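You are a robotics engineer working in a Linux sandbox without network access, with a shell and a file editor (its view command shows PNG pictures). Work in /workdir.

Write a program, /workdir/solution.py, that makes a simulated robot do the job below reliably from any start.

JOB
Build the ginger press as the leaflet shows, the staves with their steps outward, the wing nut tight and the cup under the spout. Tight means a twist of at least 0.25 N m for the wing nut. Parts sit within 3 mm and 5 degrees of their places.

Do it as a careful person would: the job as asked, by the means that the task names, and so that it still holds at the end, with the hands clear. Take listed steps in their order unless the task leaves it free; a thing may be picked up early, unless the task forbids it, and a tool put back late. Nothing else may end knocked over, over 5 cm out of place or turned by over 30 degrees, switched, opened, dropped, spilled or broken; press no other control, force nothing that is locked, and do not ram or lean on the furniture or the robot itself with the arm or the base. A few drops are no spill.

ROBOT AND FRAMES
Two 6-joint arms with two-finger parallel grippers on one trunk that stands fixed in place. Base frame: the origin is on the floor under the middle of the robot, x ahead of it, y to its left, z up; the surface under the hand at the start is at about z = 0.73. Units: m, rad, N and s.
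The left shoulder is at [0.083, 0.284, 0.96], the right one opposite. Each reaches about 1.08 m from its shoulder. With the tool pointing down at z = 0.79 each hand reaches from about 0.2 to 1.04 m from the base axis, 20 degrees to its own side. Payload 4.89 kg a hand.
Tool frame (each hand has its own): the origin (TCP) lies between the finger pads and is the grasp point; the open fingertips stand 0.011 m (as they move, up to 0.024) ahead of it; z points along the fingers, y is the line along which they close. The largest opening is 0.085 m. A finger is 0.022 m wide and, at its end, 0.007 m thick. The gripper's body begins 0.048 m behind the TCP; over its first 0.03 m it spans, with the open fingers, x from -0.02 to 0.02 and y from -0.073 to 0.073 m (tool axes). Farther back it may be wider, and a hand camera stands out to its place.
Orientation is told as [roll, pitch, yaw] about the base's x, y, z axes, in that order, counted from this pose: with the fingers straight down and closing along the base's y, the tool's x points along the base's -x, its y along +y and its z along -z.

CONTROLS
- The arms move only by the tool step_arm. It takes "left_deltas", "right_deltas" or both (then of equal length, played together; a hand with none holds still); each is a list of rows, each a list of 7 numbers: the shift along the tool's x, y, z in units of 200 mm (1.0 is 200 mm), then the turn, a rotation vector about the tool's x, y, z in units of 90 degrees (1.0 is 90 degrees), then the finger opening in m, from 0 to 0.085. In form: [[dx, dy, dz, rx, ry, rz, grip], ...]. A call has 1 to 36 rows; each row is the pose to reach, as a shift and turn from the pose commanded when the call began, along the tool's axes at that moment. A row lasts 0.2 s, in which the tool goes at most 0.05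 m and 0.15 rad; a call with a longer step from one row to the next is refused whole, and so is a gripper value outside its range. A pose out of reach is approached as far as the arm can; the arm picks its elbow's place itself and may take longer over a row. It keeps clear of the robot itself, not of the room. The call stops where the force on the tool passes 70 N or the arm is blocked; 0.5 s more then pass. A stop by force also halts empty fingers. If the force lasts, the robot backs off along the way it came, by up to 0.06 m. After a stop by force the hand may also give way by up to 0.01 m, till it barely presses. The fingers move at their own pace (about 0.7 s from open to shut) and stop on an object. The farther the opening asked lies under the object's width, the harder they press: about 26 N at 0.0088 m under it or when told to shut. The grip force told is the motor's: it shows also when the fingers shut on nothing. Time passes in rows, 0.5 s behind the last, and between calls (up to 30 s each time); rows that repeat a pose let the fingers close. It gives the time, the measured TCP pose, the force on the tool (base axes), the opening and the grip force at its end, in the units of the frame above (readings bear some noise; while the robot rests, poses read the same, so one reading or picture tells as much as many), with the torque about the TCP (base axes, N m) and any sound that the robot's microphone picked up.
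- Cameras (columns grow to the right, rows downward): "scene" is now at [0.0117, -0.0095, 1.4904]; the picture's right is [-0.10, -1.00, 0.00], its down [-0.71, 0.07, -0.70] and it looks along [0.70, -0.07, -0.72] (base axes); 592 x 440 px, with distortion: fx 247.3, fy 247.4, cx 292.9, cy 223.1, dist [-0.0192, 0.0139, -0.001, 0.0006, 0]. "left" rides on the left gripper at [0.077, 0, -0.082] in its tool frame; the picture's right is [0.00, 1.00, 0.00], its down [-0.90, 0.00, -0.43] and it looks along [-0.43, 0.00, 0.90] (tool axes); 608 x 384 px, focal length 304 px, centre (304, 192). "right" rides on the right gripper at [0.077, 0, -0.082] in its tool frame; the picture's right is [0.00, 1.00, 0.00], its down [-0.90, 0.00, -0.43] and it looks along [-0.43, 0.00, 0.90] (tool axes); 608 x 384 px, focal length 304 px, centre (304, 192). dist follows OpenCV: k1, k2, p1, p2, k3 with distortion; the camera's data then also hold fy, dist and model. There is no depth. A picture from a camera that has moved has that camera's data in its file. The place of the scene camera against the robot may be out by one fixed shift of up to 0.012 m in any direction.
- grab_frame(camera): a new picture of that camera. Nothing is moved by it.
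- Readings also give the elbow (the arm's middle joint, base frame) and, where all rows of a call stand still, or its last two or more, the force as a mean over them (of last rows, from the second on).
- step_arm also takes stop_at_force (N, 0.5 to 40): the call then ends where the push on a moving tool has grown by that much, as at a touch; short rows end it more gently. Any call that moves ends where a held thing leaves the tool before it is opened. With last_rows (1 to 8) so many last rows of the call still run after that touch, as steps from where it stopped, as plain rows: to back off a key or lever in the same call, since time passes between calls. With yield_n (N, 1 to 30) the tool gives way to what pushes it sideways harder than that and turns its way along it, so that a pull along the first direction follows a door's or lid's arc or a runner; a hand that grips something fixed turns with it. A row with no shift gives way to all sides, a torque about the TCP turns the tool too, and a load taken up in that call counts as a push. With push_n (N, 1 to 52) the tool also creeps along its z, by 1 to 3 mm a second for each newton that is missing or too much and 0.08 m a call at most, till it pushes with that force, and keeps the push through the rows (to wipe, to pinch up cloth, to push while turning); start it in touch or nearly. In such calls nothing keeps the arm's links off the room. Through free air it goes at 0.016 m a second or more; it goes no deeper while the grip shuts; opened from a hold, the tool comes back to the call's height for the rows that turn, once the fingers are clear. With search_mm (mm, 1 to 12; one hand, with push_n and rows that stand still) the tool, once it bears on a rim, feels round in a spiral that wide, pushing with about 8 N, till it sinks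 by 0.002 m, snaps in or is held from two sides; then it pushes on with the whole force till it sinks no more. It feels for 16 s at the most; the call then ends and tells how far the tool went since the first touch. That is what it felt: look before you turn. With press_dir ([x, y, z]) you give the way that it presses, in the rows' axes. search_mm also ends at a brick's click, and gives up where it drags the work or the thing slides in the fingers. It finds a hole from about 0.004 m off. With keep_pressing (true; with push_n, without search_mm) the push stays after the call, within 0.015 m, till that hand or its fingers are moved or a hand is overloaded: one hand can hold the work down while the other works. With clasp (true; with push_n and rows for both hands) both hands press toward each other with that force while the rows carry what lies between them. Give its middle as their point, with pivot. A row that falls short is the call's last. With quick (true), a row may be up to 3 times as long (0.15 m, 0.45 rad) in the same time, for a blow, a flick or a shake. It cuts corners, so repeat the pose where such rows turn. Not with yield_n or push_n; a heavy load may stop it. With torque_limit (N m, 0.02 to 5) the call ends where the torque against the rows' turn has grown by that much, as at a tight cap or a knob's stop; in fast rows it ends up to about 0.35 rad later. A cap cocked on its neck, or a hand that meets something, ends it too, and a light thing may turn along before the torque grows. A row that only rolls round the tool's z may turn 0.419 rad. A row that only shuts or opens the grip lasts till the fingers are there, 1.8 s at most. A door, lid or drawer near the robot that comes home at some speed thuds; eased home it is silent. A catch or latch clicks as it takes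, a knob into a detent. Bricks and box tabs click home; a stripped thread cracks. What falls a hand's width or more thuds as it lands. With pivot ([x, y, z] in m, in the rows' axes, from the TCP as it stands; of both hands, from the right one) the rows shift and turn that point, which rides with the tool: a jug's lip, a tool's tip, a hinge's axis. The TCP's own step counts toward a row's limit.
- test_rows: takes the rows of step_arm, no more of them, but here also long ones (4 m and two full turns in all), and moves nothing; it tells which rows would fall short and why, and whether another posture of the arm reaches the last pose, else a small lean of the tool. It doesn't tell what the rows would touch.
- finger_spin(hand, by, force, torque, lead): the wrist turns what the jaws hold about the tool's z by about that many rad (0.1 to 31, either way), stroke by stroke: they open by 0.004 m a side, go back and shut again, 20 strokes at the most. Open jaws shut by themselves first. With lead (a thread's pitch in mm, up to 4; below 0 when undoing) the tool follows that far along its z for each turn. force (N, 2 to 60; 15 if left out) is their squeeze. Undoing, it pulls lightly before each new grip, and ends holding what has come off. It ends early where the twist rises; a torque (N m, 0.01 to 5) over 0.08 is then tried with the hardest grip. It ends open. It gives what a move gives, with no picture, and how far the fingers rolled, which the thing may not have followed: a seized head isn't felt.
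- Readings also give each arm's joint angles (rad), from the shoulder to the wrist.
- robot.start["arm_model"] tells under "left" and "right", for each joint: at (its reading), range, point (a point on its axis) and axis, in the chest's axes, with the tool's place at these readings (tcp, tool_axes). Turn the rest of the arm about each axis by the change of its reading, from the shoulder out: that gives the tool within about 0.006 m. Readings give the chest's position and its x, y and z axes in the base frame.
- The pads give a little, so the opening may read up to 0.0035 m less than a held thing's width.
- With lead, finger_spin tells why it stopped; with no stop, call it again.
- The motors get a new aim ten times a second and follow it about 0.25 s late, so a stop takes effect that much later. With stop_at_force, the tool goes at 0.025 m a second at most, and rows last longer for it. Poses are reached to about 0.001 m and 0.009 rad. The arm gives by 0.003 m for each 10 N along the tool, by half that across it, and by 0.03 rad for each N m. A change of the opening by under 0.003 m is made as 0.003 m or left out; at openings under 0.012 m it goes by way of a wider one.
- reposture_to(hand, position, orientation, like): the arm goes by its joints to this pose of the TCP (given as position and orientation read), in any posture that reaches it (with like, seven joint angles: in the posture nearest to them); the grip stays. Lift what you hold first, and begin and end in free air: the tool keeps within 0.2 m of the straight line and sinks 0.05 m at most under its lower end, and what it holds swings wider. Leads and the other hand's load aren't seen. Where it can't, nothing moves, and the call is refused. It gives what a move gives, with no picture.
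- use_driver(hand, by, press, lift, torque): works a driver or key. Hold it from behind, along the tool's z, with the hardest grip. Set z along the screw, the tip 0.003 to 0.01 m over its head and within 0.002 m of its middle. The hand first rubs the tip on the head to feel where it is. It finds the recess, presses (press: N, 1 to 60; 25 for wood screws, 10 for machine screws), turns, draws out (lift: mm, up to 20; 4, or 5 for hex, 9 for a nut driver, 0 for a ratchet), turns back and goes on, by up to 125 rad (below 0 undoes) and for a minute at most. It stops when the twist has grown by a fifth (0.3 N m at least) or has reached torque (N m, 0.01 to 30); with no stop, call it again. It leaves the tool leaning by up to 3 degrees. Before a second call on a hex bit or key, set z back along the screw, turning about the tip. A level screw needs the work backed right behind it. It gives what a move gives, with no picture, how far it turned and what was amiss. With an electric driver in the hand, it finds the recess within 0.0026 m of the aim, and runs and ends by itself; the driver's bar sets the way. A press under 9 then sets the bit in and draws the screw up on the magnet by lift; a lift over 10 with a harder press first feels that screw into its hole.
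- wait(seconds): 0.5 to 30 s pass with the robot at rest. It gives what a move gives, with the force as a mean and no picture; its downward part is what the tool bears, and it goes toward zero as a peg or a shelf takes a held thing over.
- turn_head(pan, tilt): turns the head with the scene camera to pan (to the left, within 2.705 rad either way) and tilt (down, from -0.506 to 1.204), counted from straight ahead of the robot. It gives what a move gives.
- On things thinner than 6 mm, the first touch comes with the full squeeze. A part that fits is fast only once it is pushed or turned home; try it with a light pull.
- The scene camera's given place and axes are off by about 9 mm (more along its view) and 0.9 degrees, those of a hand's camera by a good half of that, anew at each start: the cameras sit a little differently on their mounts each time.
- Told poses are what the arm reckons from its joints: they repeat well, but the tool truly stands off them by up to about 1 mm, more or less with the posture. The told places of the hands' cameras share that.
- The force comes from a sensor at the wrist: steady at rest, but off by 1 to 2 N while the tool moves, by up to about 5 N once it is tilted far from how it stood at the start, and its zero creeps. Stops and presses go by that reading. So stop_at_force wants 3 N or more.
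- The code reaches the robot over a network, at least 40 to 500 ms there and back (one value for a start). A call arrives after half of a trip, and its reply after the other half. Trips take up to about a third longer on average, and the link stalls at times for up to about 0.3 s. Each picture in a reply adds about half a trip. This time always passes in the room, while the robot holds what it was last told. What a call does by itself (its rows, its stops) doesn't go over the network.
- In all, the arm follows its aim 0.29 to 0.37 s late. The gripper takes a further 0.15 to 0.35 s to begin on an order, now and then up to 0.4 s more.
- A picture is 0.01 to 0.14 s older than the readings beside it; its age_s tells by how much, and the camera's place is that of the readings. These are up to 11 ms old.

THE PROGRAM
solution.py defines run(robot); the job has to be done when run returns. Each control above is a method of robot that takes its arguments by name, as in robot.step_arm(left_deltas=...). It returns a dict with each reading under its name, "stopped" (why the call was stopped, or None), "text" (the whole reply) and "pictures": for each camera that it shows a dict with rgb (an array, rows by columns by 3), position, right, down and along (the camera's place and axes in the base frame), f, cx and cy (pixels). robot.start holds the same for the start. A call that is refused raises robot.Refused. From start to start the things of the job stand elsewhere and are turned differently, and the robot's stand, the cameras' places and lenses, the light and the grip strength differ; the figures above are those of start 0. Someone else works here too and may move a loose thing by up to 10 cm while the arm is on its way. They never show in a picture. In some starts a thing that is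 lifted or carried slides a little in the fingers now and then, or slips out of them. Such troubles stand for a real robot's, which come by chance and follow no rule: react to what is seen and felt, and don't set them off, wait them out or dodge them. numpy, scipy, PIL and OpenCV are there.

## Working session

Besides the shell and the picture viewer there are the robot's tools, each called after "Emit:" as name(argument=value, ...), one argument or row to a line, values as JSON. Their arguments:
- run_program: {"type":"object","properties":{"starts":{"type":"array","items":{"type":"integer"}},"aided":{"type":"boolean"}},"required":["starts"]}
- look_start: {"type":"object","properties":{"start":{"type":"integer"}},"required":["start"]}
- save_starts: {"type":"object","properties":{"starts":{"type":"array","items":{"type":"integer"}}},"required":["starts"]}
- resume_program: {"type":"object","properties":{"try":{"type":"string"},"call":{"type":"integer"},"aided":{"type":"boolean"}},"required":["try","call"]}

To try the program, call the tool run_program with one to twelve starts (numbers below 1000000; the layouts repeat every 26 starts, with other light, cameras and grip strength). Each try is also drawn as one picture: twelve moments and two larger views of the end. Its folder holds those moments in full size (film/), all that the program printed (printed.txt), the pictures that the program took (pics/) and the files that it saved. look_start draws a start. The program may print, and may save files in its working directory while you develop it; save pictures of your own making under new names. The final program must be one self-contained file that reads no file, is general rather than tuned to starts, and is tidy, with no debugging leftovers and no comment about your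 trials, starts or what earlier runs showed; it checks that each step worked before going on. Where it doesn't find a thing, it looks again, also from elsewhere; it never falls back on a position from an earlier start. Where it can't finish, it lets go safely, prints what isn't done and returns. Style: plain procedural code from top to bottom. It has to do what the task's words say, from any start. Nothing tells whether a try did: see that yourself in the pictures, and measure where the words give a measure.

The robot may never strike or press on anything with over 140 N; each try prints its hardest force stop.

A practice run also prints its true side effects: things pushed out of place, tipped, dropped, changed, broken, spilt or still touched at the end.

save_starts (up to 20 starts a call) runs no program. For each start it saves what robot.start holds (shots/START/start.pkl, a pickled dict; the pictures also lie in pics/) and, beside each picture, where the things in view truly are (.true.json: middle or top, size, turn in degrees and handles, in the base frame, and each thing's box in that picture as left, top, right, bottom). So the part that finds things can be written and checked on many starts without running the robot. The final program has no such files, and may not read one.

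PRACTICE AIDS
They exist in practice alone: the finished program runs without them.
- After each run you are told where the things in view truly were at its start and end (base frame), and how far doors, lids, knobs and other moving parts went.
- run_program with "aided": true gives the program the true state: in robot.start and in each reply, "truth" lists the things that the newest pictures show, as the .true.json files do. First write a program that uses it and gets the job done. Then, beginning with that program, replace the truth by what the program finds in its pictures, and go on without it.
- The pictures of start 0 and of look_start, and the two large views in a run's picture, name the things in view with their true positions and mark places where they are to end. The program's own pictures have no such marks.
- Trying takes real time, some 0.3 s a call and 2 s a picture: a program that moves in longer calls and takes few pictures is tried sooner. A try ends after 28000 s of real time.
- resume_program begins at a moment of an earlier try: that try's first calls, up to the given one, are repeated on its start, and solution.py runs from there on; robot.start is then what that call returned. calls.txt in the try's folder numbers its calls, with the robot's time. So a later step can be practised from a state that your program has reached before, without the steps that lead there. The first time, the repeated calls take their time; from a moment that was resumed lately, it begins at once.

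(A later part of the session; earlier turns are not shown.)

Emit:
run_program(
  starts=[21,22,23,24,25,31,34,37],
  aided=true,
)

```text
start 21: the program ran to its end; ended at 2016 s after 831 calls; force stops 0; side effects: none; picture: runs/021_start21/film.png
truly, at the start (base frame, m): stave middle [0.664, 0.25, 0.774], turned 6.0 degrees; stave middle [0.668, 0.208, 0.774], turned 6.0 degrees; stave middle [0.673, 0.166, 0.774], turned 6.0 degrees; stave middle [0.677, 0.125, 0.774], turned 6.0 degrees; stave middle [0.682, 0.083, 0.774], turned 6.0 degrees; stave middle [0.719, 0.256, 0.774], turned 6.0 degrees; stave middle [0.723, 0.214, 0.774], turned 6.0 degrees; stave middle [0.728, 0.172, 0.774], turned 6.0 degrees; stave middle [0.732, 0.13, 0.774], turned 6.0 degrees; stave middle [0.736, 0.089, 0.774], turned 6.0 degrees; wide hoop middle [0.664, -0.03, 0.737], turned -91.0 degrees; narrow hoop middle [0.931, 0.293, 0.737], turned -68.0 degrees; puck of grated ginger middle [0.767, -0.552, 0.74], turned -10.0 degrees; puck of grated ginger middle [0.694, -0.331, 0.74], turned -78.0 degrees; pressing plate middle [0.691, -0.201, 0.744], turned 64.0 degrees; pressing block middle [0.641, -0.432, 0.738], turned 51.0 degrees
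truly, at the end (base frame, m): stave middle [0.799, -0.033, 0.835], turned 144.0 degrees; stave middle [0.818, -0.091, 0.835], turned -108.0 degrees; stave middle [0.818, -0.019, 0.835], turned 108.0 degrees; stave middle [0.792, -0.055, 0.835], turned 180.0 degrees; stave middle [0.8, -0.077, 0.835], turned -144.0 degrees; stave middle [0.842, -0.091, 0.835], turned -72.0 degrees; wide hoop middle [0.83, -0.056, 0.817], turned 0.0 degrees; narrow hoop middle [0.83, -0.054, 0.862], turned -179.0 degrees; puck of grated ginger middle [0.829, -0.056, 0.82], turned 19.0 degrees; puck of grated ginger middle [0.829, -0.056, 0.84], turned -15.0 degrees; pressing plate middle [0.83, -0.054, 0.864], turned 15.0 degrees; pressing block middle [0.83, -0.055, 0.886], turned 89.0 degrees; thrust ring middle [0.83, -0.055, 0.9], turned 44.0 degrees; juice cup middle [0.83, -0.155, 0.76], turned 131.0 degrees; wing nut middle [0.83, -0.055, 0.921], turned -164.0 degrees
Trying again: the puck slipped out of the right hand
Trying again: the puck slipped out of the right hand
Trying again: the puck slipped out of the left hand
Trying again: the puck slipped out of the right hand
Trying again: the puck slipped out of the left hand
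Trying again: the stave slipped out of the right hand
Trying again: the plate slipped out of the right hand
Trying again: the washer slipped out of the right hand
Trying again: the wing nut has shifted
Trying again: the wing nut slipped out of the right hand
The press is built.

start 22: the program ran to its end; ended at 1678 s after 334 calls; force stops 0; side effects: none; picture: runs/021_start22/film.png
truly, at the start (base frame, m): stave middle [0.714, 0.286, 0.774], turned -11.0 degrees; stave middle [0.706, 0.245, 0.774], turned -11.0 degrees; stave middle [0.699, 0.203, 0.774], turned -11.0 degrees; stave middle [0.691, 0.162, 0.774], turned -11.0 degrees; stave middle [0.683, 0.121, 0.774], turned -11.0 degrees; stave middle [0.768, 0.276, 0.774], turned -11.0 degrees; stave middle [0.76, 0.235, 0.774], turned -11.0 degrees; stave middle [0.753, 0.193, 0.774], turned -11.0 degrees; stave middle [0.745, 0.152, 0.774], turned -11.0 degrees; stave middle [0.737, 0.111, 0.774], turned -11.0 degrees; wide hoop middle [0.97, 0.206, 0.737], turned -95.0 degrees; narrow hoop middle [0.918, 0.365, 0.737], turned 21.0 degrees; puck of grated ginger middle [0.734, -0.525, 0.74], turned -72.0 degrees; puck of grated ginger middle [0.646, -0.199, 0.74], turned 23.0 degrees; pressing plate middle [0.747, -0.1, 0.744], turned 120.0 degrees; pressing block middle [0.753, -0.427, 0.738], turned -92.0 degrees
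truly, at the end (base frame, m): stave middle [0.714, 0.286, 0.774], turned -11.0 degrees; stave middle [0.706, 0.245, 0.774], turned -11.0 degrees; stave middle [0.699, 0.203, 0.774], turned -11.0 degrees; stave middle [0.691, 0.162, 0.774], turned -11.0 degrees; stave middle [0.683, 0.121, 0.774], turned -11.0 degrees; stave middle [0.768, 0.276, 0.774], turned -11.0 degrees; stave middle [0.76, 0.235, 0.774], turned -11.0 degrees; stave middle [0.753, 0.193, 0.774], turned -11.0 degrees; stave middle [0.745, 0.152, 0.774], turned -11.0 degrees; stave middle [0.737, 0.111, 0.774], turned -11.0 degrees; wide hoop middle [0.97, 0.206, 0.737], turned -95.0 degrees; narrow hoop middle [0.918, 0.365, 0.737], turned 21.0 degrees; puck of grated ginger middle [0.986, -0.077, 0.74], turned -16.0 degrees; puck of grated ginger middle [0.88, -0.055, 0.82], turned 23.0 degrees; pressing plate middle [0.747, -0.1, 0.744], turned 120.0 degrees; pressing block middle [0.753, -0.427, 0.738], turned -92.0 degrees
Trying again: the puck slipped out of the right hand
Trying again: there was no room to take the puck
Trying again: there was no room to take the puck
Trying again: there was no room to take the puck
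Trying again: there was no room to take the puck
Trying again: there was no room to take the puck
Trying again: there was no room to take the puck
Trying again: there was no room to take the puck
Trying again: there was no room to take the puck
Trying again: there was no room to take the puck
Trying again: there was no room to take the puck
Trying again: there was no room to take the puck
Trying again: there was no room to take the puck
Trying again: there was no room to take the puck
Trying again: there was no room to take the puck
Trying again: there was no room to take the puck
Trying again: there was no room to take the puck
Trying again: there was no room to take the puck
Trying again: there was no room to take the puck
Trying again: there was no room to take the puck
Trying again: there was no room to take the puck
Trying again: there was no room to take the puck
Trying again: there was no room to take the puck
Trying again: there was no room to take the puck
Trying again: there was no room to take the puck
Trying again: there was no room to take the puck
Not finished: too many tries at one step
Not in place: stave, stave, stave, stave, stave, stave, stave, stave, stave, stave, puck, wide hoop, narrow hoop, plate, block, washer, wing nut, cup
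The wing nut isn't tight.

start 23: the program ran to its end; ended at 2646 s after 959 calls; force stops 0; side effects: none; picture: runs/021_start23/film.png
truly, at the start (base frame, m): stave middle [0.703, 0.319, 0.774], turned -11.0 degrees; stave middle [0.695, 0.278, 0.774], turned -11.0 degrees; stave middle [0.687, 0.237, 0.774], turned -11.0 degrees; stave middle [0.679, 0.195, 0.774], turned -11.0 degrees; stave middle [0.671, 0.154, 0.774], turned -11.0 degrees; stave middle [0.757, 0.309, 0.774], turned -11.0 degrees; stave middle [0.749, 0.268, 0.774], turned -11.0 degrees; stave middle [0.741, 0.226, 0.774], turned -11.0 degrees; stave middle [0.733, 0.185, 0.774], turned -11.0 degrees; stave middle [0.725, 0.144, 0.774], turned -11.0 degrees; wide hoop middle [0.646, -0.056, 0.737], turned 87.0 degrees; narrow hoop middle [1.027, 0.358, 0.737], turned -103.0 degrees; puck of grated ginger middle [0.925, -0.182, 0.74], turned -76.0 degrees; puck of grated ginger middle [0.958, -0.09, 0.74], turned -171.0 degrees; pressing plate middle [0.667, -0.181, 0.744], turned -49.0 degrees; pressing block middle [0.71, -0.306, 0.738], turned -72.0 degrees
truly, at the end (base frame, m): stave middle [0.799, 0.067, 0.835], turned 145.0 degrees; stave middle [0.799, 0.023, 0.835], turned -144.0 degrees; stave middle [0.818, 0.081, 0.835], turned 107.0 degrees; stave middle [0.819, 0.009, 0.835], turned -108.0 degrees; stave middle [0.842, 0.009, 0.835], turned -72.0 degrees; stave middle [0.792, 0.045, 0.835], turned -180.0 degrees; wide hoop middle [0.83, 0.045, 0.817], turned -1.0 degrees; narrow hoop middle [0.83, 0.045, 0.862], turned 179.0 degrees; puck of grated ginger middle [0.83, 0.046, 0.82], turned -61.0 degrees; puck of grated ginger middle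 [0.828, 0.046, 0.84], turned -156.0 degrees; pressing plate middle [0.829, 0.045, 0.864], turned -30.0 degrees; pressing block middle [0.83, 0.045, 0.886], turned 89.0 degrees; thrust ring middle [0.831, 0.045, 0.9], turned -45.0 degrees; juice cup middle [0.829, -0.055, 0.76], turned 173.0 degrees; wing nut middle [0.83, 0.045, 0.921], turned 15.0 degrees; stave holder middle [0.714, 0.232, 0.74], turned -101.0 degrees
Trying again: the stave slipped out of the left hand
Trying again: the stave slipped out of the left hand
Trying again: the stave slipped out of the left hand
Trying again: there was no room to take the stave
Trying again: there was no room to take the stave
Trying again: there was no room to take the stave
Trying again: there was no room to take the stave
Trying again: there was no room to take the stave
Trying again: there was no room to take the stave
Trying again: there was no room to take the stave
Trying again: there was no room to take the stave
Trying again: there was no room to take the stave
Trying again: there was no room to take the stave
Trying again: there was no room to take the stave
Trying again: the wide hoop slipped out of the right hand
The press is built.

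start 24: the program ran to its end; ended at 1949 s after 943 calls; force stops 0; side effects: none; picture: runs/021_start24/film.png
truly, at the start (base frame, m): stave middle [0.712, 0.263, 0.774], turned -8.0 degrees; stave middle [0.706, 0.222, 0.774], turned -8.0 degrees; stave middle [0.7, 0.18, 0.774], turned -8.0 degrees; stave middle [0.694, 0.138, 0.774], turned -8.0 degrees; stave middle [0.688, 0.097, 0.774], turned -8.0 degrees; stave middle [0.767, 0.255, 0.774], turned -8.0 degrees; stave middle [0.761, 0.213, 0.774], turned -8.0 degrees; stave middle [0.754, 0.172, 0.774], turned -8.0 degrees; stave middle [0.748, 0.13, 0.774], turned -8.0 degrees; stave middle [0.742, 0.089, 0.774], turned -8.0 degrees; wide hoop middle [0.897, 0.143, 0.737], turned -155.0 degrees; narrow hoop middle [0.826, 0.379, 0.737], turned -75.0 degrees; puck of grated ginger middle [0.751, -0.066, 0.74], turned 51.0 degrees; puck of grated ginger middle [0.998, -0.112, 0.74], turned -147.0 degrees; pressing plate middle [0.71, -0.22, 0.744], turned 119.0 degrees; pressing block middle [0.885, -0.44, 0.738], turned -90.0 degrees
truly, at the end (base frame, m): stave middle [0.849, -0.033, 0.835], turned 144.0 degrees; stave middle [0.849, -0.077, 0.835], turned -144.0 degrees; stave middle [0.868, -0.091, 0.835], turned -108.0 degrees; stave middle [0.842, -0.055, 0.835], turned 180.0 degrees; stave middle [0.868, -0.019, 0.835], turned 108.0 degrees; stave middle [0.892, -0.091, 0.835], turned -72.0 degrees; wide hoop middle [0.88, -0.055, 0.817], turned -180.0 degrees; narrow hoop middle [0.88, -0.054, 0.862], turned -180.0 degrees; puck of grated ginger middle [0.88, -0.055, 0.82], turned 50.0 degrees; pressing plate middle [0.88, -0.055, 0.864], turned 136.0 degrees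; pressing block middle [0.879, -0.055, 0.886], turned -91.0 degrees; thrust ring middle [0.88, -0.055, 0.9], turned 44.0 degrees; juice cup middle [0.88, -0.155, 0.76], turned -57.0 degrees; wing nut middle [0.88, -0.055, 0.921], turned -163.0 degrees
Trying again: the stave slipped out of the right hand
Trying again: the stave slipped out of the right hand
Trying again: the wide hoop slipped out of the left hand
Trying again: the fingers didn't close on the narrow hoop as they should
Trying again: what was seen from afar is another thing
Trying again: the washer slipped out of the right hand
Trying again: the washer slipped out of the right hand
The press is built.

start 25: the program ran to its end; ended at 2201 s after 1020 calls; force stops 0; side effects: none; picture: runs/021_start25/film.png
truly, at the start (base frame, m): stave middle [0.776, 0.249, 0.774], turned -32.0 degrees; stave middle [0.754, 0.213, 0.774], turned -32.0 degrees; stave middle [0.732, 0.177, 0.774], turned -32.0 degrees; stave middle [0.709, 0.142, 0.774], turned -32.0 degrees; stave middle [0.687, 0.106, 0.774], turned -32.0 degrees; stave middle [0.823, 0.219, 0.774], turned -32.0 degrees; stave middle [0.801, 0.184, 0.774], turned -32.0 degrees; stave middle [0.778, 0.148, 0.774], turned -32.0 degrees; stave middle [0.756, 0.113, 0.774], turned -32.0 degrees; stave middle [0.733, 0.077, 0.774], turned -32.0 degrees; wide hoop middle [0.951, 0.162, 0.737], turned -90.0 degrees; narrow hoop middle [0.818, 0.384, 0.737], turned 179.0 degrees; puck of grated ginger middle [0.72, -0.049, 0.74], turned 173.0 degrees; puck of grated ginger middle [0.929, -0.275, 0.74], turned -104.0 degrees; pressing plate middle [1.023, -0.157, 0.744], turned 164.0 degrees; pressing block middle [0.743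, -0.351, 0.738], turned 18.0 degrees
truly, at the end (base frame, m): stave middle [0.849, -0.033, 0.835], turned 144.0 degrees; stave middle [0.849, -0.077, 0.835], turned -144.0 degrees; stave middle [0.868, -0.019, 0.835], turned 108.0 degrees; stave middle [0.868, -0.091, 0.835], turned -108.0 degrees; stave middle [0.842, -0.055, 0.835], turned -180.0 degrees; stave middle [0.892, -0.091, 0.835], turned -72.0 degrees; wide hoop middle [0.88, -0.055, 0.817], turned 0.0 degrees; narrow hoop middle [0.88, -0.055, 0.862], turned 1.0 degrees; puck of grated ginger middle [0.88, -0.057, 0.82], turned 175.0 degrees; puck of grated ginger middle [0.879, -0.053, 0.84], turned -89.0 degrees; pressing plate middle [0.881, -0.055, 0.864], turned -124.0 degrees; pressing block middle [0.88, -0.056, 0.886], turned 89.0 degrees; thrust ring middle [0.88, -0.056, 0.9], turned 66.0 degrees; juice cup middle [0.88, -0.154, 0.76], turned 103.0 degrees; wing nut middle [0.88, -0.055, 0.921], turned -178.0 degrees
Trying again: the stave slipped out of the right hand
Trying again: the stave slipped out of the right hand
Trying again: the stave slipped out of the left hand
Trying again: the stave slipped out of the left hand
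Trying again: the stave slipped out of the left hand
Trying again: the plate slipped out of the right hand
The press is built.

start 31: the program ran to its end; ended at 1794 s after 784 calls; force stops 0; side effects: none; picture: runs/021_start31/film.png
truly, at the start (base frame, m): stave middle [0.66, 0.236, 0.774], turned 13.0 degrees; stave middle [0.669, 0.195, 0.774], turned 13.0 degrees; stave middle [0.679, 0.154, 0.774], turned 13.0 degrees; stave middle [0.689, 0.114, 0.774], turned 13.0 degrees; stave middle [0.698, 0.073, 0.774], turned 13.0 degrees; stave middle [0.713, 0.249, 0.774], turned 13.0 degrees; stave middle [0.723, 0.208, 0.774], turned 13.0 degrees; stave middle [0.732, 0.167, 0.774], turned 13.0 degrees; stave middle [0.742, 0.126, 0.774], turned 13.0 degrees; stave middle [0.752, 0.085, 0.774], turned 13.0 degrees; wide hoop middle [0.933, 0.069, 0.737], turned 94.0 degrees; narrow hoop middle [0.914, 0.388, 0.737], turned -42.0 degrees; puck of grated ginger middle [0.694, -0.224, 0.74], turned 118.0 degrees; puck of grated ginger middle [0.848, -0.284, 0.74], turned 85.0 degrees; pressing plate middle [0.969, -0.276, 0.744], turned 84.0 degrees; pressing block middle [0.608, -0.247, 0.738], turned -63.0 degrees
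truly, at the end (base frame, m): stave middle [0.799, -0.078, 0.835], turned -143.0 degrees; stave middle [0.818, -0.019, 0.835], turned 108.0 degrees; stave middle [0.818, -0.091, 0.835], turned -108.0 degrees; stave middle [0.792, -0.055, 0.835], turned -180.0 degrees; stave middle [0.799, -0.033, 0.835], turned 144.0 degrees; stave middle [0.842, -0.091, 0.835], turned -72.0 degrees; wide hoop middle [0.83, -0.055, 0.817], turned 0.0 degrees; narrow hoop middle [0.83, -0.055, 0.862], turned -1.0 degrees; puck of grated ginger middle [0.828, -0.054, 0.82], turned 134.0 degrees; pressing plate middle [0.831, -0.055, 0.864], turned 102.0 degrees; pressing block middle [0.83, -0.055, 0.886], turned 89.0 degrees; thrust ring middle [0.83, -0.054, 0.9], turned -84.0 degrees; juice cup middle [0.831, -0.155, 0.76], turned -156.0 degrees; wing nut middle [0.83, -0.055, 0.921], turned -25.0 degrees
Trying again: the stave slipped out of the left hand
Trying again: the stave slipped out of the left hand
Trying again: the block slipped out of the right hand
Trying again: the block slipped out of the right hand
The press is built.

start 34: the program ran to its end; ended at 2435 s after 597 calls; force stops 0; side effects: none; picture: runs/021_start34/film.png
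truly, at the start (base frame, m): stave middle [0.729, 0.455, 0.774], turned 10.0 degrees; stave middle [0.737, 0.414, 0.774], turned 10.0 degrees; stave middle [0.744, 0.372, 0.774], turned 10.0 degrees; stave middle [0.751, 0.331, 0.774], turned 10.0 degrees; stave middle [0.758, 0.289, 0.774], turned 10.0 degrees; stave middle [0.784, 0.464, 0.774], turned 10.0 degrees; stave middle [0.791, 0.423, 0.774], turned 10.0 degrees; stave middle [0.798, 0.381, 0.774], turned 10.0 degrees; stave middle [0.805, 0.34, 0.774], turned 10.0 degrees; stave middle [0.812, 0.299, 0.774], turned 10.0 degrees; wide hoop middle [0.928, 0.259, 0.737], turned -88.0 degrees; narrow hoop middle [0.991, 0.494, 0.737], turned -45.0 degrees; puck of grated ginger middle [0.858, -0.147, 0.74], turned 71.0 degrees; puck of grated ginger middle [0.976, -0.209, 0.74], turned 70.0 degrees; pressing plate middle [0.85, -0.399, 0.744], turned 104.0 degrees; pressing block middle [0.669, 0.045, 0.738], turned 38.0 degrees
truly, at the end (base frame, m): stave middle [0.818, 0.131, 0.835], turned 108.0 degrees; stave middle [0.818, 0.059, 0.835], turned -108.0 degrees; stave middle [0.861, 0.117, 0.835], turned 36.0 degrees; stave middle [0.799, 0.073, 0.835], turned -144.0 degrees; stave middle [0.799, 0.118, 0.835], turned 144.0 degrees; stave middle [0.808, 0.26, 0.736], turned 2.0 degrees; stave middle [0.861, 0.073, 0.835], turned -36.0 degrees; wide hoop middle [0.928, 0.259, 0.737], turned -88.0 degrees; narrow hoop middle [0.991, 0.494, 0.737], turned -45.0 degrees; puck of grated ginger middle [0.83, 0.095, 0.84], turned 99.0 degrees; pressing plate middle [0.85, -0.399, 0.744], turned 104.0 degrees; pressing block middle [0.669, 0.045, 0.738], turned 38.0 degrees; thrust ring middle [0.965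, -0.024, 0.736], turned -118.0 degrees; juice cup middle [0.678, -0.158, 0.752], turned 84.0 degrees; wing nut middle [0.763, -0.188, 0.742], turned -16.0 degrees; stave holder middle [0.771, 0.377, 0.74], turned -80.0 degrees
Trying again: the puck slipped out of the right hand
Trying again: the puck isn't where it was
Trying again: the stave slipped out of the left hand
Trying again: the stave slipped out of the left hand
Trying again: the stave slipped out of the left hand
Trying again: there was no room to take the stave
Trying again: there was no room to take the stave
Trying again: there was no room to take the stave
Trying again: there was no room to take the stave
Trying again: there was no room to take the stave
Trying again: there was no room to take the stave
Trying again: there was no room to take the stave
Trying again: there was no room to take the stave
Trying again: there was no room to take the stave
Trying again: there was no room to take the stave
Trying again: there was no room to take the stave
Trying again: there was no room to take the stave
Trying again: there was no room to take the stave
Trying again: there was no room to take the stave
Trying again: there was no room to take the stave
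Trying again: there was no room to take the stave
Trying again: there was no room to take the stave
Trying again: there was no room to take the stave
Trying again: there was no room to take the stave
Trying again: there was no room to take the stave
Trying again: there was no room to take the stave
Trying again: there was no room to take the stave
Trying again: there was no room to take the stave
Trying again: there was no room to take the stave
Trying again: there was no room to take the stave
Trying again: there was no room to take the stave
Not finished: too many tries at one step
Not in place: stave, wide hoop, narrow hoop, plate, block, washer, wing nut, cup
The wing nut isn't tight.

start 37: the program ran to its end; ended at 1778 s after 730 calls; force stops 0; side effects: none; picture: runs/021_start37/film.png
truly, at the start (base frame, m): stave middle [0.664, 0.401, 0.774], turned -3.0 degrees; stave middle [0.661, 0.359, 0.774], turned -3.0 degrees; stave middle [0.659, 0.317, 0.774], turned -3.0 degrees; stave middle [0.657, 0.275, 0.774], turned -3.0 degrees; stave middle [0.655, 0.233, 0.774], turned -3.0 degrees; stave middle [0.718, 0.398, 0.774], turned -3.0 degrees; stave middle [0.716, 0.356, 0.774], turned -3.0 degrees; stave middle [0.714, 0.314, 0.774], turned -3.0 degrees; stave middle [0.712, 0.272, 0.774], turned -3.0 degrees; stave middle [0.71, 0.23, 0.774], turned -3.0 degrees; wide hoop middle [0.901, 0.224, 0.737], turned -91.0 degrees; narrow hoop middle [0.874, 0.43, 0.737], turned -105.0 degrees; puck of grated ginger middle [0.727, -0.165, 0.74], turned 152.0 degrees; puck of grated ginger middle [0.73, -0.276, 0.74], turned 11.0 degrees; pressing plate middle [0.932, -0.136, 0.744], turned -6.0 degrees; pressing block middle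 [0.816, -0.39, 0.738], turned -169.0 degrees
truly, at the end (base frame, m): stave middle [0.792, 0.045, 0.835], turned -179.0 degrees; stave middle [0.8, 0.067, 0.835], turned 144.0 degrees; stave middle [0.818, 0.009, 0.835], turned -108.0 degrees; stave middle [0.799, 0.023, 0.835], turned -145.0 degrees; stave middle [0.818, 0.081, 0.835], turned 108.0 degrees; stave middle [0.842, 0.009, 0.835], turned -72.0 degrees; wide hoop middle [0.83, 0.045, 0.817], turned 179.0 degrees; narrow hoop middle [0.83, 0.044, 0.862], turned -1.0 degrees; puck of grated ginger middle [0.829, 0.044, 0.82], turned 169.0 degrees; puck of grated ginger middle [0.832, 0.046, 0.84], turned 32.0 degrees; pressing plate middle [0.831, 0.046, 0.864], turned -10.0 degrees; pressing block middle [0.83, 0.046, 0.886], turned -90.0 degrees; thrust ring middle [0.83, 0.045, 0.9], turned 120.0 degrees; juice cup middle [0.83, -0.055, 0.76], turned 127.0 degrees; wing nut middle [0.83, 0.045, 0.921], turned 156.0 degrees; stave holder middle [0.687, 0.316, 0.74], turned -93.0 degrees
Trying again: the stave slipped out of the left hand
Trying again: the stave slipped out of the left hand
Trying again: the stave slipped out of the left hand
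Trying again: the plate slipped out of the right hand
The press is built.
```

```bash
cd /workdir; cat src/p1_geom.py src/p2a_arm.py src/p2b_parts.py
```

```text
"""Builds the ginger press: pucks, staves, hoops, plate, block, washer, wing nut, cup.

Parts are found by fitting their solid models to the hand cameras' pictures. Poses are 4x4 matrices in the base frame.
"""
from functools import lru_cache
from itertools import product

import cv2
import numpy as np
from scipy import ndimage
from scipy.spatial.transform import Rotation

UP = np.array([0.0, 0.0, 1.0])
DEG = np.pi / 180


# ---------------------------------------------------------------- poses

def frame(position=(0, 0, 0), turn=(0, 0, 0)):
    """A pose from a position and a rotation vector."""
    pose = np.eye(4)
    pose[:3, :3] = Rotation.from_rotvec(np.asarray(turn, float)).as_matrix()
    pose[:3, 3] = position
    return pose


def flat(x, y, z, yaw=0.0):
    return frame((x, y, z), (0, 0, yaw))


def inverse(pose):
    out = np.eye(4)
    out[:3, :3] = pose[:3, :3].T
    out[:3, 3] = -pose[:3, :3].T @ pose[:3, 3]
    return out


def carry(pose, points):
    return np.asarray(points, float) @ pose[:3, :3].T + pose[:3, 3]


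def shifted(pose, shift):
    out = pose.copy()
    out[:3, 3] += shift
    return out


def nudged(pose, step):
    """The pose shifted by step[:3] and turned about its own origin by step[3:], in base axes."""
    out = shifted(pose, step[:3])
    out[:3, :3] = Rotation.from_rotvec(np.asarray(step[3:], float)).as_matrix() @ pose[:3, :3]
    return out


def difference(goal, pose):
    """The step that nudges pose to goal."""
    turn = Rotation.from_matrix(goal[:3, :3] @ pose[:3, :3].T).as_rotvec()
    return np.r_[goal[:3, 3] - pose[:3, 3], turn]


def yaw_of(pose):
    return np.arctan2(pose[1, 0], pose[0, 0])


def tilt_of(pose):
    return np.arccos(np.clip(pose[2, 2], -1, 1))


def wrap(angle, period=2 * np.pi):
    return (angle + period / 2) % period - period / 2


def unit(vectors):
    return vectors / (np.linalg.norm(vectors, axis=-1, keepdims=True) + 1e-12)


def level(angle):
    return np.array([np.cos(angle), np.sin(angle), 0.0])


def norm(vector):
    return float(np.linalg.norm(vector))


def dot(first, second):
    return (first * second).sum(-1)


# ---------------------------------------------------------------- solids

def circle(radius, x=0.0, y=0.0, sides=32):
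    angles = np.arange(sides) * 2 * np.pi / sides
    radius = radius * (1 + (np.pi / sides) ** 2 / 3)
    return np.c_[x + radius * np.cos(angles), y + radius * np.sin(angles)]


def rectangle(x0, x1, y0, y1):
    return np.array([[x0, y0], [x1, y0], [x1, y1], [x0, y1]], float)


def prism(outline, z0, z1, hole=None, pose=np.eye(4), step=0.0015, sharp=True):
    """A convex outline drawn up from z0 to z1, with an optional convex hole.

    It holds its bounding planes, and points along its edges: each row is a point, its tangent, the normals of the
    two faces that meet there and whether the edge is sharp.
    """
    planes, edges = [], []
    for inner, corners in enumerate([outline] if hole is None else [outline, hole]):
        corners = np.c_[np.asarray(corners, float), np.zeros(len(corners))]
        if np.cross(corners[1] - corners[0], corners[2] - corners[1])[2] < 0:
            corners = corners[::-1]
        sides = np.roll(corners, -1, 0) - corners
        normals = unit(np.cross(sides, UP))
        bounds = np.c_[normals, dot(normals, corners)]
        bounds = bounds if inner else np.vstack([bounds, [0, 0, 1, z1], [0, 0, -1, -z0]])
        turned = bounds[:, :3] @ pose[:3, :3].T
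        planes.append(np.c_[turned, bounds[:, 3] + turned @ pose[:3, 3]])
        for k, (corner, side, normal) in enumerate(zip(corners, sides, normals)):
            count = max(1, round(norm(side) / step))
            for share in (np.arange(count) + 0.5) / count:
                for z, face in ((z0, -UP), (z1, UP)):
                    edges.append([*(corner + share * side + z * UP), *side / norm(side), *face,
                                  *(-normal if inner else normal), sharp or inner])
            count = 0 if inner else max(1, round((z1 - z0) / step))
            for share in (np.arange(count) + 0.5) / max(count, 1):
                edges.append([*(corner + (z0 + share * (z1 - z0)) * UP), *UP, *normals[k - 1], *normal,
                              normal @ normals[k - 1] < 0.9])
    edges = np.array(edges, float)
    edges[:, :12] = (edges[:, :12].reshape(-1, 3) @ pose[:3, :3].T).reshape(-1, 12)
    edges[:, :3] += pose[:3, 3]
    return dict(planes=planes, edges=edges)


def box(x0, x1, y0, y1, z0, z1, **options):
    return prism(rectangle(x0, x1, y0, y1), z0, z1, **options)


def gap(solids, points):
    """A lower bound of each point's distance to the solids; below zero inside."""
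    nearest = np.full(len(points), np.inf)
    for solid in solids:
        depth = [(points @ bounds[:, :3].T - bounds[:, 3]).max(1) for bounds in solid["planes"]]
        nearest = np.minimum(nearest, depth[0] if len(depth) == 1 else np.maximum(depth[0], -depth[1]))
    return nearest


def body(*solids):
    """Joins solids into a model: its outer edges, a thinned-out cloud of points and the box and ball round it."""
    edges = np.vstack([solid["edges"] for solid in solids])
    points = edges[np.unique(np.round(edges[:, :3] / 0.002), axis=0, return_index=True)[1], :3]
    beside = 0.0001 * (edges[:, 6:9] - edges[:, 9:12])
    outer = np.minimum(gap(solids, edges[:, :3] + beside), gap(solids, edges[:, :3] - beside)) > 0
    low, high = edges[:, :3].min(0), edges[:, :3].max(0)
    return dict(solids=solids, edges=edges[outer], points=points, low=low, high=high,
                middle=(low + high) / 2, radius=np.linalg.norm(points - (low + high) / 2, axis=1).max())


def thing(model, pose):
    return dict(model=model, pose=pose)


def middle_of(item):
    return carry(item["pose"], item["model"]["middle"])


def first_hit(things, eye, rays, grow=0.0):
    """For each ray from eye, the multiple of it at which it enters one of the things; infinite where it enters none.

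    What lies within 0.03 m of the eye is the camera's own bracket and doesn't count.
    """
    nearest = np.full(len(rays), np.inf)
    directions = unit(rays)
    least = 0.03 / (dot(rays, directions) + 1e-12)
    for item in things:
        offset, radius = middle_of(item) - eye, item["model"]["radius"] + 2 * abs(grow) + 0.001
        rows = np.flatnonzero(offset @ offset - np.maximum(directions @ offset, 0) ** 2 < radius ** 2)
        own_eye, own_rays = carry(inverse(item["pose"]), eye), rays[rows] @ item["pose"][:3, :3]
        for solid in item["model"]["solids"] if len(rows) else ():
            spans = []
            for bounds, sign in zip(solid["planes"], (1, -1)):
                slope = own_rays @ bounds[:, :3].T
                slope[np.abs(slope) < 1e-12] = 1e-12
                reach = (bounds[:, 3] + sign * grow - bounds[:, :3] @ own_eye) / slope
                spans.append((np.where(slope < 0, reach, -np.inf).max(1), np.where(slope > 0, reach, np.inf).min(1)))
            enter, leave = spans[0]
            if len(spans) > 1:
                enter = np.where((spans[1][0] <= enter) & (enter <= spans[1][1]), spans[1][1], enter)
            nearest[rows] = np.minimum(nearest[rows], np.where((enter < leave) & (enter > least[rows]), enter, np.inf))
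    return nearest


def distance(item, things, limit):
    """A lower bound of the distance between a thing and the nearest of other things, or limit if that is less."""
    middle = middle_of(item)
    for other in things:
        if norm(middle_of(other) - middle) > item["model"]["radius"] + other["model"]["radius"] + limit:
            continue
        for cloud, target in ((item, other), (other, item)):
            points = carry(inverse(target["pose"]) @ cloud["pose"], cloud["model"]["points"])
            margin = max(limit, 0)
            points = points[np.all((points > target["model"]["low"] - margin) & (points < target["model"]["high"] + margin), 1)]
            if len(points):
                limit = min(limit, gap(target["model"]["solids"], points).min())
    return limit


# ---------------------------------------------------------------- the robot

HANDS = {"left": 1, "right": -1}
OTHER = {"left": "right", "right": "left"}
POINTING_DOWN = np.diag([-1.0, 1.0, -1.0])
FULL_OPENING = 0.085
UPPER_ARM, FOREARM, WRIST_LINK, WRIST_OFFSET, HAND_LENGTH = 0.425, 0.392, 0.1, 0.134, 0.242
ROLL_LIMIT = 2.95
CAMERA_AT = np.array([0.077, 0.0, -0.082])
CAMERA_TILT = 25.55 * DEG
CAMERA_ALONG = np.array([-np.sin(CAMERA_TILT), 0.0, np.cos(CAMERA_TILT)])


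def shoulder(hand):
    return np.array([0.06, 0.42 * HANDS[hand], 0.96])


def bearing(hand, point):
    return np.arctan2(point[1] - shoulder(hand)[1], point[0] - shoulder(hand)[0])


def posture(hand, poses):
    """The arm at one or many tool poses: its spare reach, the wrist's roll and the places and axes of its links."""
    axis = poses[..., :3, 2]
    wrist = poses[..., :3, 3] - HAND_LENGTH * axis - shoulder(hand)
    offset = np.minimum(1, WRIST_OFFSET / np.hypot(wrist[..., 0], wrist[..., 1]))
    heading = np.arctan2(wrist[..., 1], wrist[..., 0]) + HANDS[hand] * np.arcsin(offset)
    ahead = np.stack([np.cos(heading), np.sin(heading), 0 * heading], -1)
    link = unit(dot(axis, ahead)[..., None] * UP - axis[..., 2:] * ahead)
    side = np.cross(link, axis)
    knuckle = wrist - WRIST_LINK * link
    forearm_end = dot(knuckle, ahead)[..., None] * ahead + knuckle[..., 2:] * UP
    return dict(spare=UPPER_ARM + FOREARM - np.linalg.norm(forearm_end, axis=-1), ahead=ahead, link=link, side=side,
                wrist=wrist, knuckle=knuckle, forearm_end=forearm_end,
                roll=np.arctan2(-dot(poses[..., :3, 0], side), -dot(poses[..., :3, 0], link)))


def reachable(hand, poses, spare=0.004):
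    arm = posture(hand, poses)
    return (arm["spare"] > spare) & (arm["spare"] < 0.55) & (np.abs(arm["roll"]) < ROLL_LIMIT)


def arm_balls(hand, pose):
    """Centres and radii of balls that cover the wrist and the forearm."""
    arm = posture(hand, pose)
    end = arm["forearm_end"]
    along = min(UPPER_ARM, (UPPER_ARM ** 2 - FOREARM ** 2 + norm(end) ** 2) / (2 * norm(end)))
    rise = unit(end) @ arm["ahead"] * UP - unit(end)[2] * arm["ahead"]
    elbow = along * unit(end) + np.sqrt(UPPER_ARM ** 2 - along ** 2) * rise
    links = [(arm["wrist"] + 0.09 * pose[:3, 2], arm["wrist"] - 0.025 * pose[:3, 2], 5, 0.046),
             (arm["wrist"], arm["knuckle"] - 0.025 * arm["link"], 5, 0.046),
             (arm["knuckle"], end + 0.025 * unit(end - arm["knuckle"]), 6, 0.048), (end, elbow, 12, 0.052)]
    centres = np.vstack([np.linspace(first, last, count) for first, last, count, _ in links]) + shoulder(hand)
    return centres, np.concatenate([np.full(count, radius) for _, _, count, radius in links])


def fingertip(width):
    """How far the fingertips stand ahead of the TCP at this opening."""
    return np.sqrt(0.0571 ** 2 - (width / 2 - 0.0055) ** 2) - 0.0325


@lru_cache(maxsize=None)
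def gripper(millimetres):
    """The gripper with its camera at this opening, as a body in the tool's frame."""
    inner, tip = millimetres / 2000, fingertip(millimetres / 1000)
    finger = [(0.011, rectangle(inner, inner + 0.007, tip - 0.037, tip)),
              (0.011, [(inner + 0.002, tip - 0.006), (inner + 0.0115, tip - 0.006), (inner + 0.028, tip - 0.042),
                       (inner + 0.002, tip - 0.042)]),
              (0.0135, [(inner + 0.004, tip - 0.035), (inner + 0.024, tip - 0.035), (inner + 0.033, tip - 0.043),
                        (inner + 0.033, tip - 0.053), (inner + 0.004, tip - 0.053)]),
              (0.0135, [(inner + 0.02, tip - 0.046), (inner + 0.033, tip - 0.046),
                        (0.064 + 0.2 * inner, -0.058 - 0.5 * inner), (0.064 + 0.2 * inner, -0.092), (0.03, -0.092)]),
              (0.0195, [(inner + 0.001, tip - 0.037), (inner + 0.014, tip - 0.037), (inner + 0.014, tip - 0.05),
                        (0.02, -0.088), (0.006, -0.088)])]
    across = np.eye(4)[:, [1, 2, 0, 3]]
    fingers = [prism(np.multiply(outline, (side, 1)), -half, half, pose=across, step=0.003)
               for half, outline in finger for side in (1, -1)]
    return body(*fingers, box(-0.02, 0.02, -0.022, 0.022, -0.1, -0.048, step=0.01),
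                prism(circle(0.04, sides=12), -0.16, -0.08, step=0.01),
                box(0.062, 0.1, -0.023, 0.023, -0.12, -0.084, step=0.01),
                box(-0.057, 0.07, -0.02, 0.02, -0.135, -0.084, step=0.01))


def hand_at(pose, opening):
    return thing(gripper(round(opening * 1000)), pose)


def leaning(position, yaw, lean=0.0):
    """A tool pose turned by yaw, its fingers pointing lean away from straight down and from the camera's side."""
    pose = flat(*position, yaw) @ frame(turn=(0, -lean, 0))
    pose[:3, :3] = pose[:3, :3] @ POINTING_DOWN
    return pose


def looking(target, heading, slant, roll, distance):
    """The tool pose whose camera looks at target along heading, slant away from straight down."""
    pose = leaning(target, heading, slant - CAMERA_TILT) @ frame(turn=roll * CAMERA_ALONG)
    return pose @ frame(-CAMERA_AT - distance * CAMERA_ALONG)


def between(hand, start, goal, stride, swing):
    """Poses from start to goal on a straight line, with the wrist rolling the way that its joint allows."""
    rolls = [posture(hand, pose)["roll"] for pose in (start, goal)]
    step = difference(goal, start)
    if abs(rolls[1] - rolls[0]) < 1.0:
        count = int(max(norm(step[:3]) / stride, norm(step[3:]) / swing)) + 1
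        return [nudged(start, step * k / count) for k in range(1, count + 1)]
    count = int(max(norm(step[:3]) / stride, (abs(rolls[1] - rolls[0]) + 2 * norm(step[:3])
                                              + 2 * norm(goal[:3, 2] - start[:3, 2])) / swing)) + 1
    poses = []
    for share in np.arange(1, count + 1) / count:
        pose = shifted(start, step[:3] * share)
        pose[:3, 2] = unit(start[:3, 2] * (1 - share) + goal[:3, 2] * share)
        arm, roll = posture(hand, pose), rolls[0] + (rolls[1] - rolls[0]) * share
        pose[:3, 0] = -np.cos(roll) * arm["link"] - np.sin(roll) * arm["side"]
        pose[:3, 1] = np.cross(pose[:3, 2], pose[:3, 0])
        poses.append(pose)
    return poses


# ---------------------------------------------------------------- the press and its parts

# The press's frame lies at the middle of the slotted disc's top, with the spout along its -y.
TABLE_BELOW_DISC = 0.080
SLOT_CIRCLE, SLOT_DEPTH, DISC_RADIUS = 0.038, 0.014, 0.0505
SPINDLE_TOP, NUT_START, NUT_HOME = 0.1095, 0.1063, 0.0955
CUP_REST = np.array([0.0, -0.0993, -0.072])
SPINDLE = body(prism(circle(0.0057, sides=16), 0, SPINDLE_TOP))
PRESS = body(box(-0.07, 0.07, -0.135, 0.075, -0.08, -0.072, step=0.006),
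             prism(circle(0.034, sides=12), -0.072, -0.02, step=0.006),
             prism(circle(0.066), -0.02, -0.003, step=0.006), prism(circle(DISC_RADIUS), -0.003, 0, step=0.006),
             box(-0.012, 0.012, -0.087, -0.06, -0.018, -0.006, step=0.003),
             prism(circle(0.029, 0, CUP_REST[1], 16), -0.072, -0.068, circle(0.0255, 0, CUP_REST[1], 16), step=0.006))
RACK = body(box(-0.052, 0.052, -0.108, 0.108, 0, 0.0195, step=0.003))
RACK_HOLES = [flat(x, 0.042 * row, 0.005) for x in (-0.0275, 0.0275) for row in range(-2, 3)]
RACK_COLOUR = (46, 22, 0.25)
LEAFLET = body(box(0, 0.003, -0.212, 0.212, 0, 0.298, pose=frame(turn=(0, 26 * DEG, 0)), step=0.006))
TABLE = body(box(-1, 1, -1.2, 1.2, -0.05, 0, step=3))
# Parts are looked for this far to each side of the press; the arms keep off what stands beyond the table's ends.
HALF_TABLE = 0.63
BOUND = body(box(-1, 1, 0.8, 1.2, 0, 1.5, step=3))


def ring(outer, inner, z0, z1, sharp=True):
    return prism(circle(outer), z0, z1, circle(inner, sides=16), step=0.002, sharp=sharp)


def stave(**options):
    return [box(-0.0055, 0.0055, -0.00825, 0.00825, 0, 0.058, **options),
            box(-0.0055, 0.0011, -0.00825, 0.00825, 0.058, 0.078, **options)]


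def wing(side):
    outline = np.array([(0.010, 0.003), (0.0287, 0.012), (0.0285, 0.029), (0.019, 0.030), (0.010, 0.019)])
    return prism(outline * (side, 1), -0.0035, 0.0035, pose=frame(turn=(np.pi / 2, 0, 0)))


def rests(model, *turns):
    """Ways to lie on a level top: the model turned by these (roll, pitch) angles in degrees, round its middle."""
    poses = []
    for turn in turns:
        pose = frame(turn=Rotation.from_euler("xy", turn, degrees=True).as_rotvec()) @ frame(-model["middle"])
        poses.append(shifted(pose, -UP * carry(pose, model["edges"][:, :3])[:, 2].min()))
    return poses


def kind(solids, colour, turns, grips, *ways, tipped=()):
    """A kind of part.

    colour: hue, its tolerance and the least saturation. turns: in how many turns about its axis it is the same
    (ROUND for any). grips: point, closing direction, width and cost of each place to hold it. ways: other ways to lie.
    tipped: ways to set it down from which it falls upright.
    """
    model = body(*solids)
    return dict(model=model, colour=colour, turns=turns, grips=grips, rests=rests(model, (0, 0), *ways),
                tipped=rests(model, *tipped))


def across(width, heights, x=0.0, y=0.0, axis=(0, 1, 0), cost=0.0):
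    """Grips at several heights, the best first."""
    return [((x, y, z), axis, width, cost + 0.35 * rank) for rank, z in enumerate(heights)]


def by_faces(height, cost):
    """The grip on the underside and the top, for a part that doesn't stand on them."""
    return [((0, 0, height / 2), (0, 0, 1), height, cost)]


def off_centre(width, z, axis, offsets, cost):
    """Grips beside the part's axis, with which leaning fingers stay clear of the table when it lies on its side."""
    return [((offset * axis[1], offset * axis[0], z), axis, width, cost + 150 * abs(offset)) for offset in offsets]


def hoop(outer, inner, ear):
    solids = [prism(circle(outer, sides=48), 0, 0.014, circle(inner, sides=48), step=0.003),
              box(outer - 0.002, ear, -0.0045, 0.0045, 0, 0.014), box(-ear, 0.002 - outer, -0.0045, 0.0045, 0, 0.014)]
    grips = across(0.009, (0.006, 0.009), ear - 0.004) + across(0.009, (0.006, 0.009), ear - 0.007)
    for angle in np.arange(30, 151, 15) * DEG:
        outward = level(angle)
        grips.append((outward * (outer + inner - 0.002) / 2 + 0.008 * UP, outward, 0.0067, 0.6))
    return kind(solids, None, 2, grips)


ROUND, ALONG_X = 24, (1, 0, 0)
STAVE_HEAD = (0.066, 0.069, 0.072, 0.075)
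KINDS = {
    "puck": kind([ring(0.0262, 0.008, 0, 0.0198, False), ring(0.028, 0.009, 0.0022, 0.0176, False)], (75, 11, 0.2), ROUND,
                 across(0.0575, (0.008, 0.011)) + across(0.0575, (0.014,), cost=1.8) + by_faces(0.0198, 1.5),
                 (90, 0), tipped=[(45, 0)]),
    "stave": kind(stave(), (54, 16, 0.24), 1,
                  across(0.0165, STAVE_HEAD, -0.0022) + across(0.0066, STAVE_HEAD, -0.0022, axis=ALONG_X)
                  + off_centre(0.0165, 0.042, (0, 1, 0), (0, 0.003, -0.003), 1.5)
                  + off_centre(0.011, 0.042, ALONG_X, (0, 0.003, -0.003), 1.5)
                  + across(0.0165, (0.05, 0.034, 0.024, 0.01), cost=2.0) + across(0.011, (0.05, 0.034, 0.024, 0.01), axis=ALONG_X, cost=2.0)
                  + by_faces(0.078, 3.0), (90, 0), (-90, 0), (0, 90), (0, -90)),
    "wide hoop": hoop(0.0503, 0.0457, 0.067),
    "narrow hoop": hoop(0.0456, 0.0409, 0.062),
    "plate": kind([ring(0.0304, 0.0064, 0, 0.011), ring(0.017, 0.0064, 0.011, 0.0275)], (56, 12, 0.25), ROUND,
                  across(0.034, (0.019, 0.022, 0.0245)) + across(0.0608, (0.0055, 0.008), cost=0.5) + by_faces(0.0275, 2.0),
                  (180, 0), (129, 0), tipped=[(35, 0), (58, 0)]),
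    "block": kind([box(-0.025, 0.025, -0.014, 0.014, 0, 0.016, hole=circle(0.0065, sides=16))], (38, 14, 0.22), 2,
                  across(0.028, (0.007, 0.01, 0.012)) + across(0.05, (0.007, 0.01, 0.012), axis=ALONG_X, cost=0.3)
                  + by_faces(0.016, 1.5), (90, 0), (0, 90), tipped=[(40, 0)]),
    "washer": kind([ring(0.014, 0.0066, 0, 0.011)], (67, 14, 0.3), ROUND,
                   across(0.028, (0.0055, 0.007, 0.0085)) + by_faces(0.011, 1.5), (90, 0), tipped=[(45, 0)]),
    "wing nut": kind([ring(0.012, 0.006, 0, 0.02), wing(1), wing(-1)], (2, 14, 0.45), 2,
                     across(0.024, (0.012, 0.015)) + across(0.0574, (0.019, 0.023), axis=ALONG_X, cost=0.2)
                     + off_centre(0.0574, 0.016, ALONG_X, (0.003, -0.003), 0.4)
                     + by_faces(0.022, 1.5), (90, 0), (180, 0)),
    "cup": kind([ring(0.024, 0.0224, 0.0015, 0.0433, False), prism(circle(0.023), 0, 0.0015)], (-29, 16, 0.2), ROUND,
                across(0.048, (0.026, 0.033)) + by_faces(0.044, 2.0), (90, 0), (180, 0), tipped=[(30, 0)]),
}


def part(name, pose):
    """A part's record. Its state is lost, loose, held, placed or fitted."""
    return dict(name=name, model=KINDS[name]["model"], pose=pose, state="loose")


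@lru_cache(maxsize=None)
def filling(name):
    """Points spread through the part, counted from its middle."""
    model = KINDS[name]["model"]
    points = np.random.default_rng(0).uniform(model["low"], model["high"], (4000, 3))
    return points[gap(model["solids"], points) < 0][:250] - model["middle"]


@lru_cache(maxsize=None)
def lookalikes(name):
    """The different quarter turns about its middle after which the part fills much the same space."""
    model, swaps = KINDS[name]["model"], [np.eye(4)]

    def share(swap):
        return np.mean(gap(model["solids"], carry(swap, filling(name) + model["middle"])) < 0.0005)

    for turn in Rotation.create_group("O").as_rotvec():
        swap = frame(model["middle"], turn) @ frame(-model["middle"])
        if share(swap) > 0.45 and all(share(inverse(other) @ swap) < 0.98 for other in swaps):
            swaps.append(swap)
    return swaps
```

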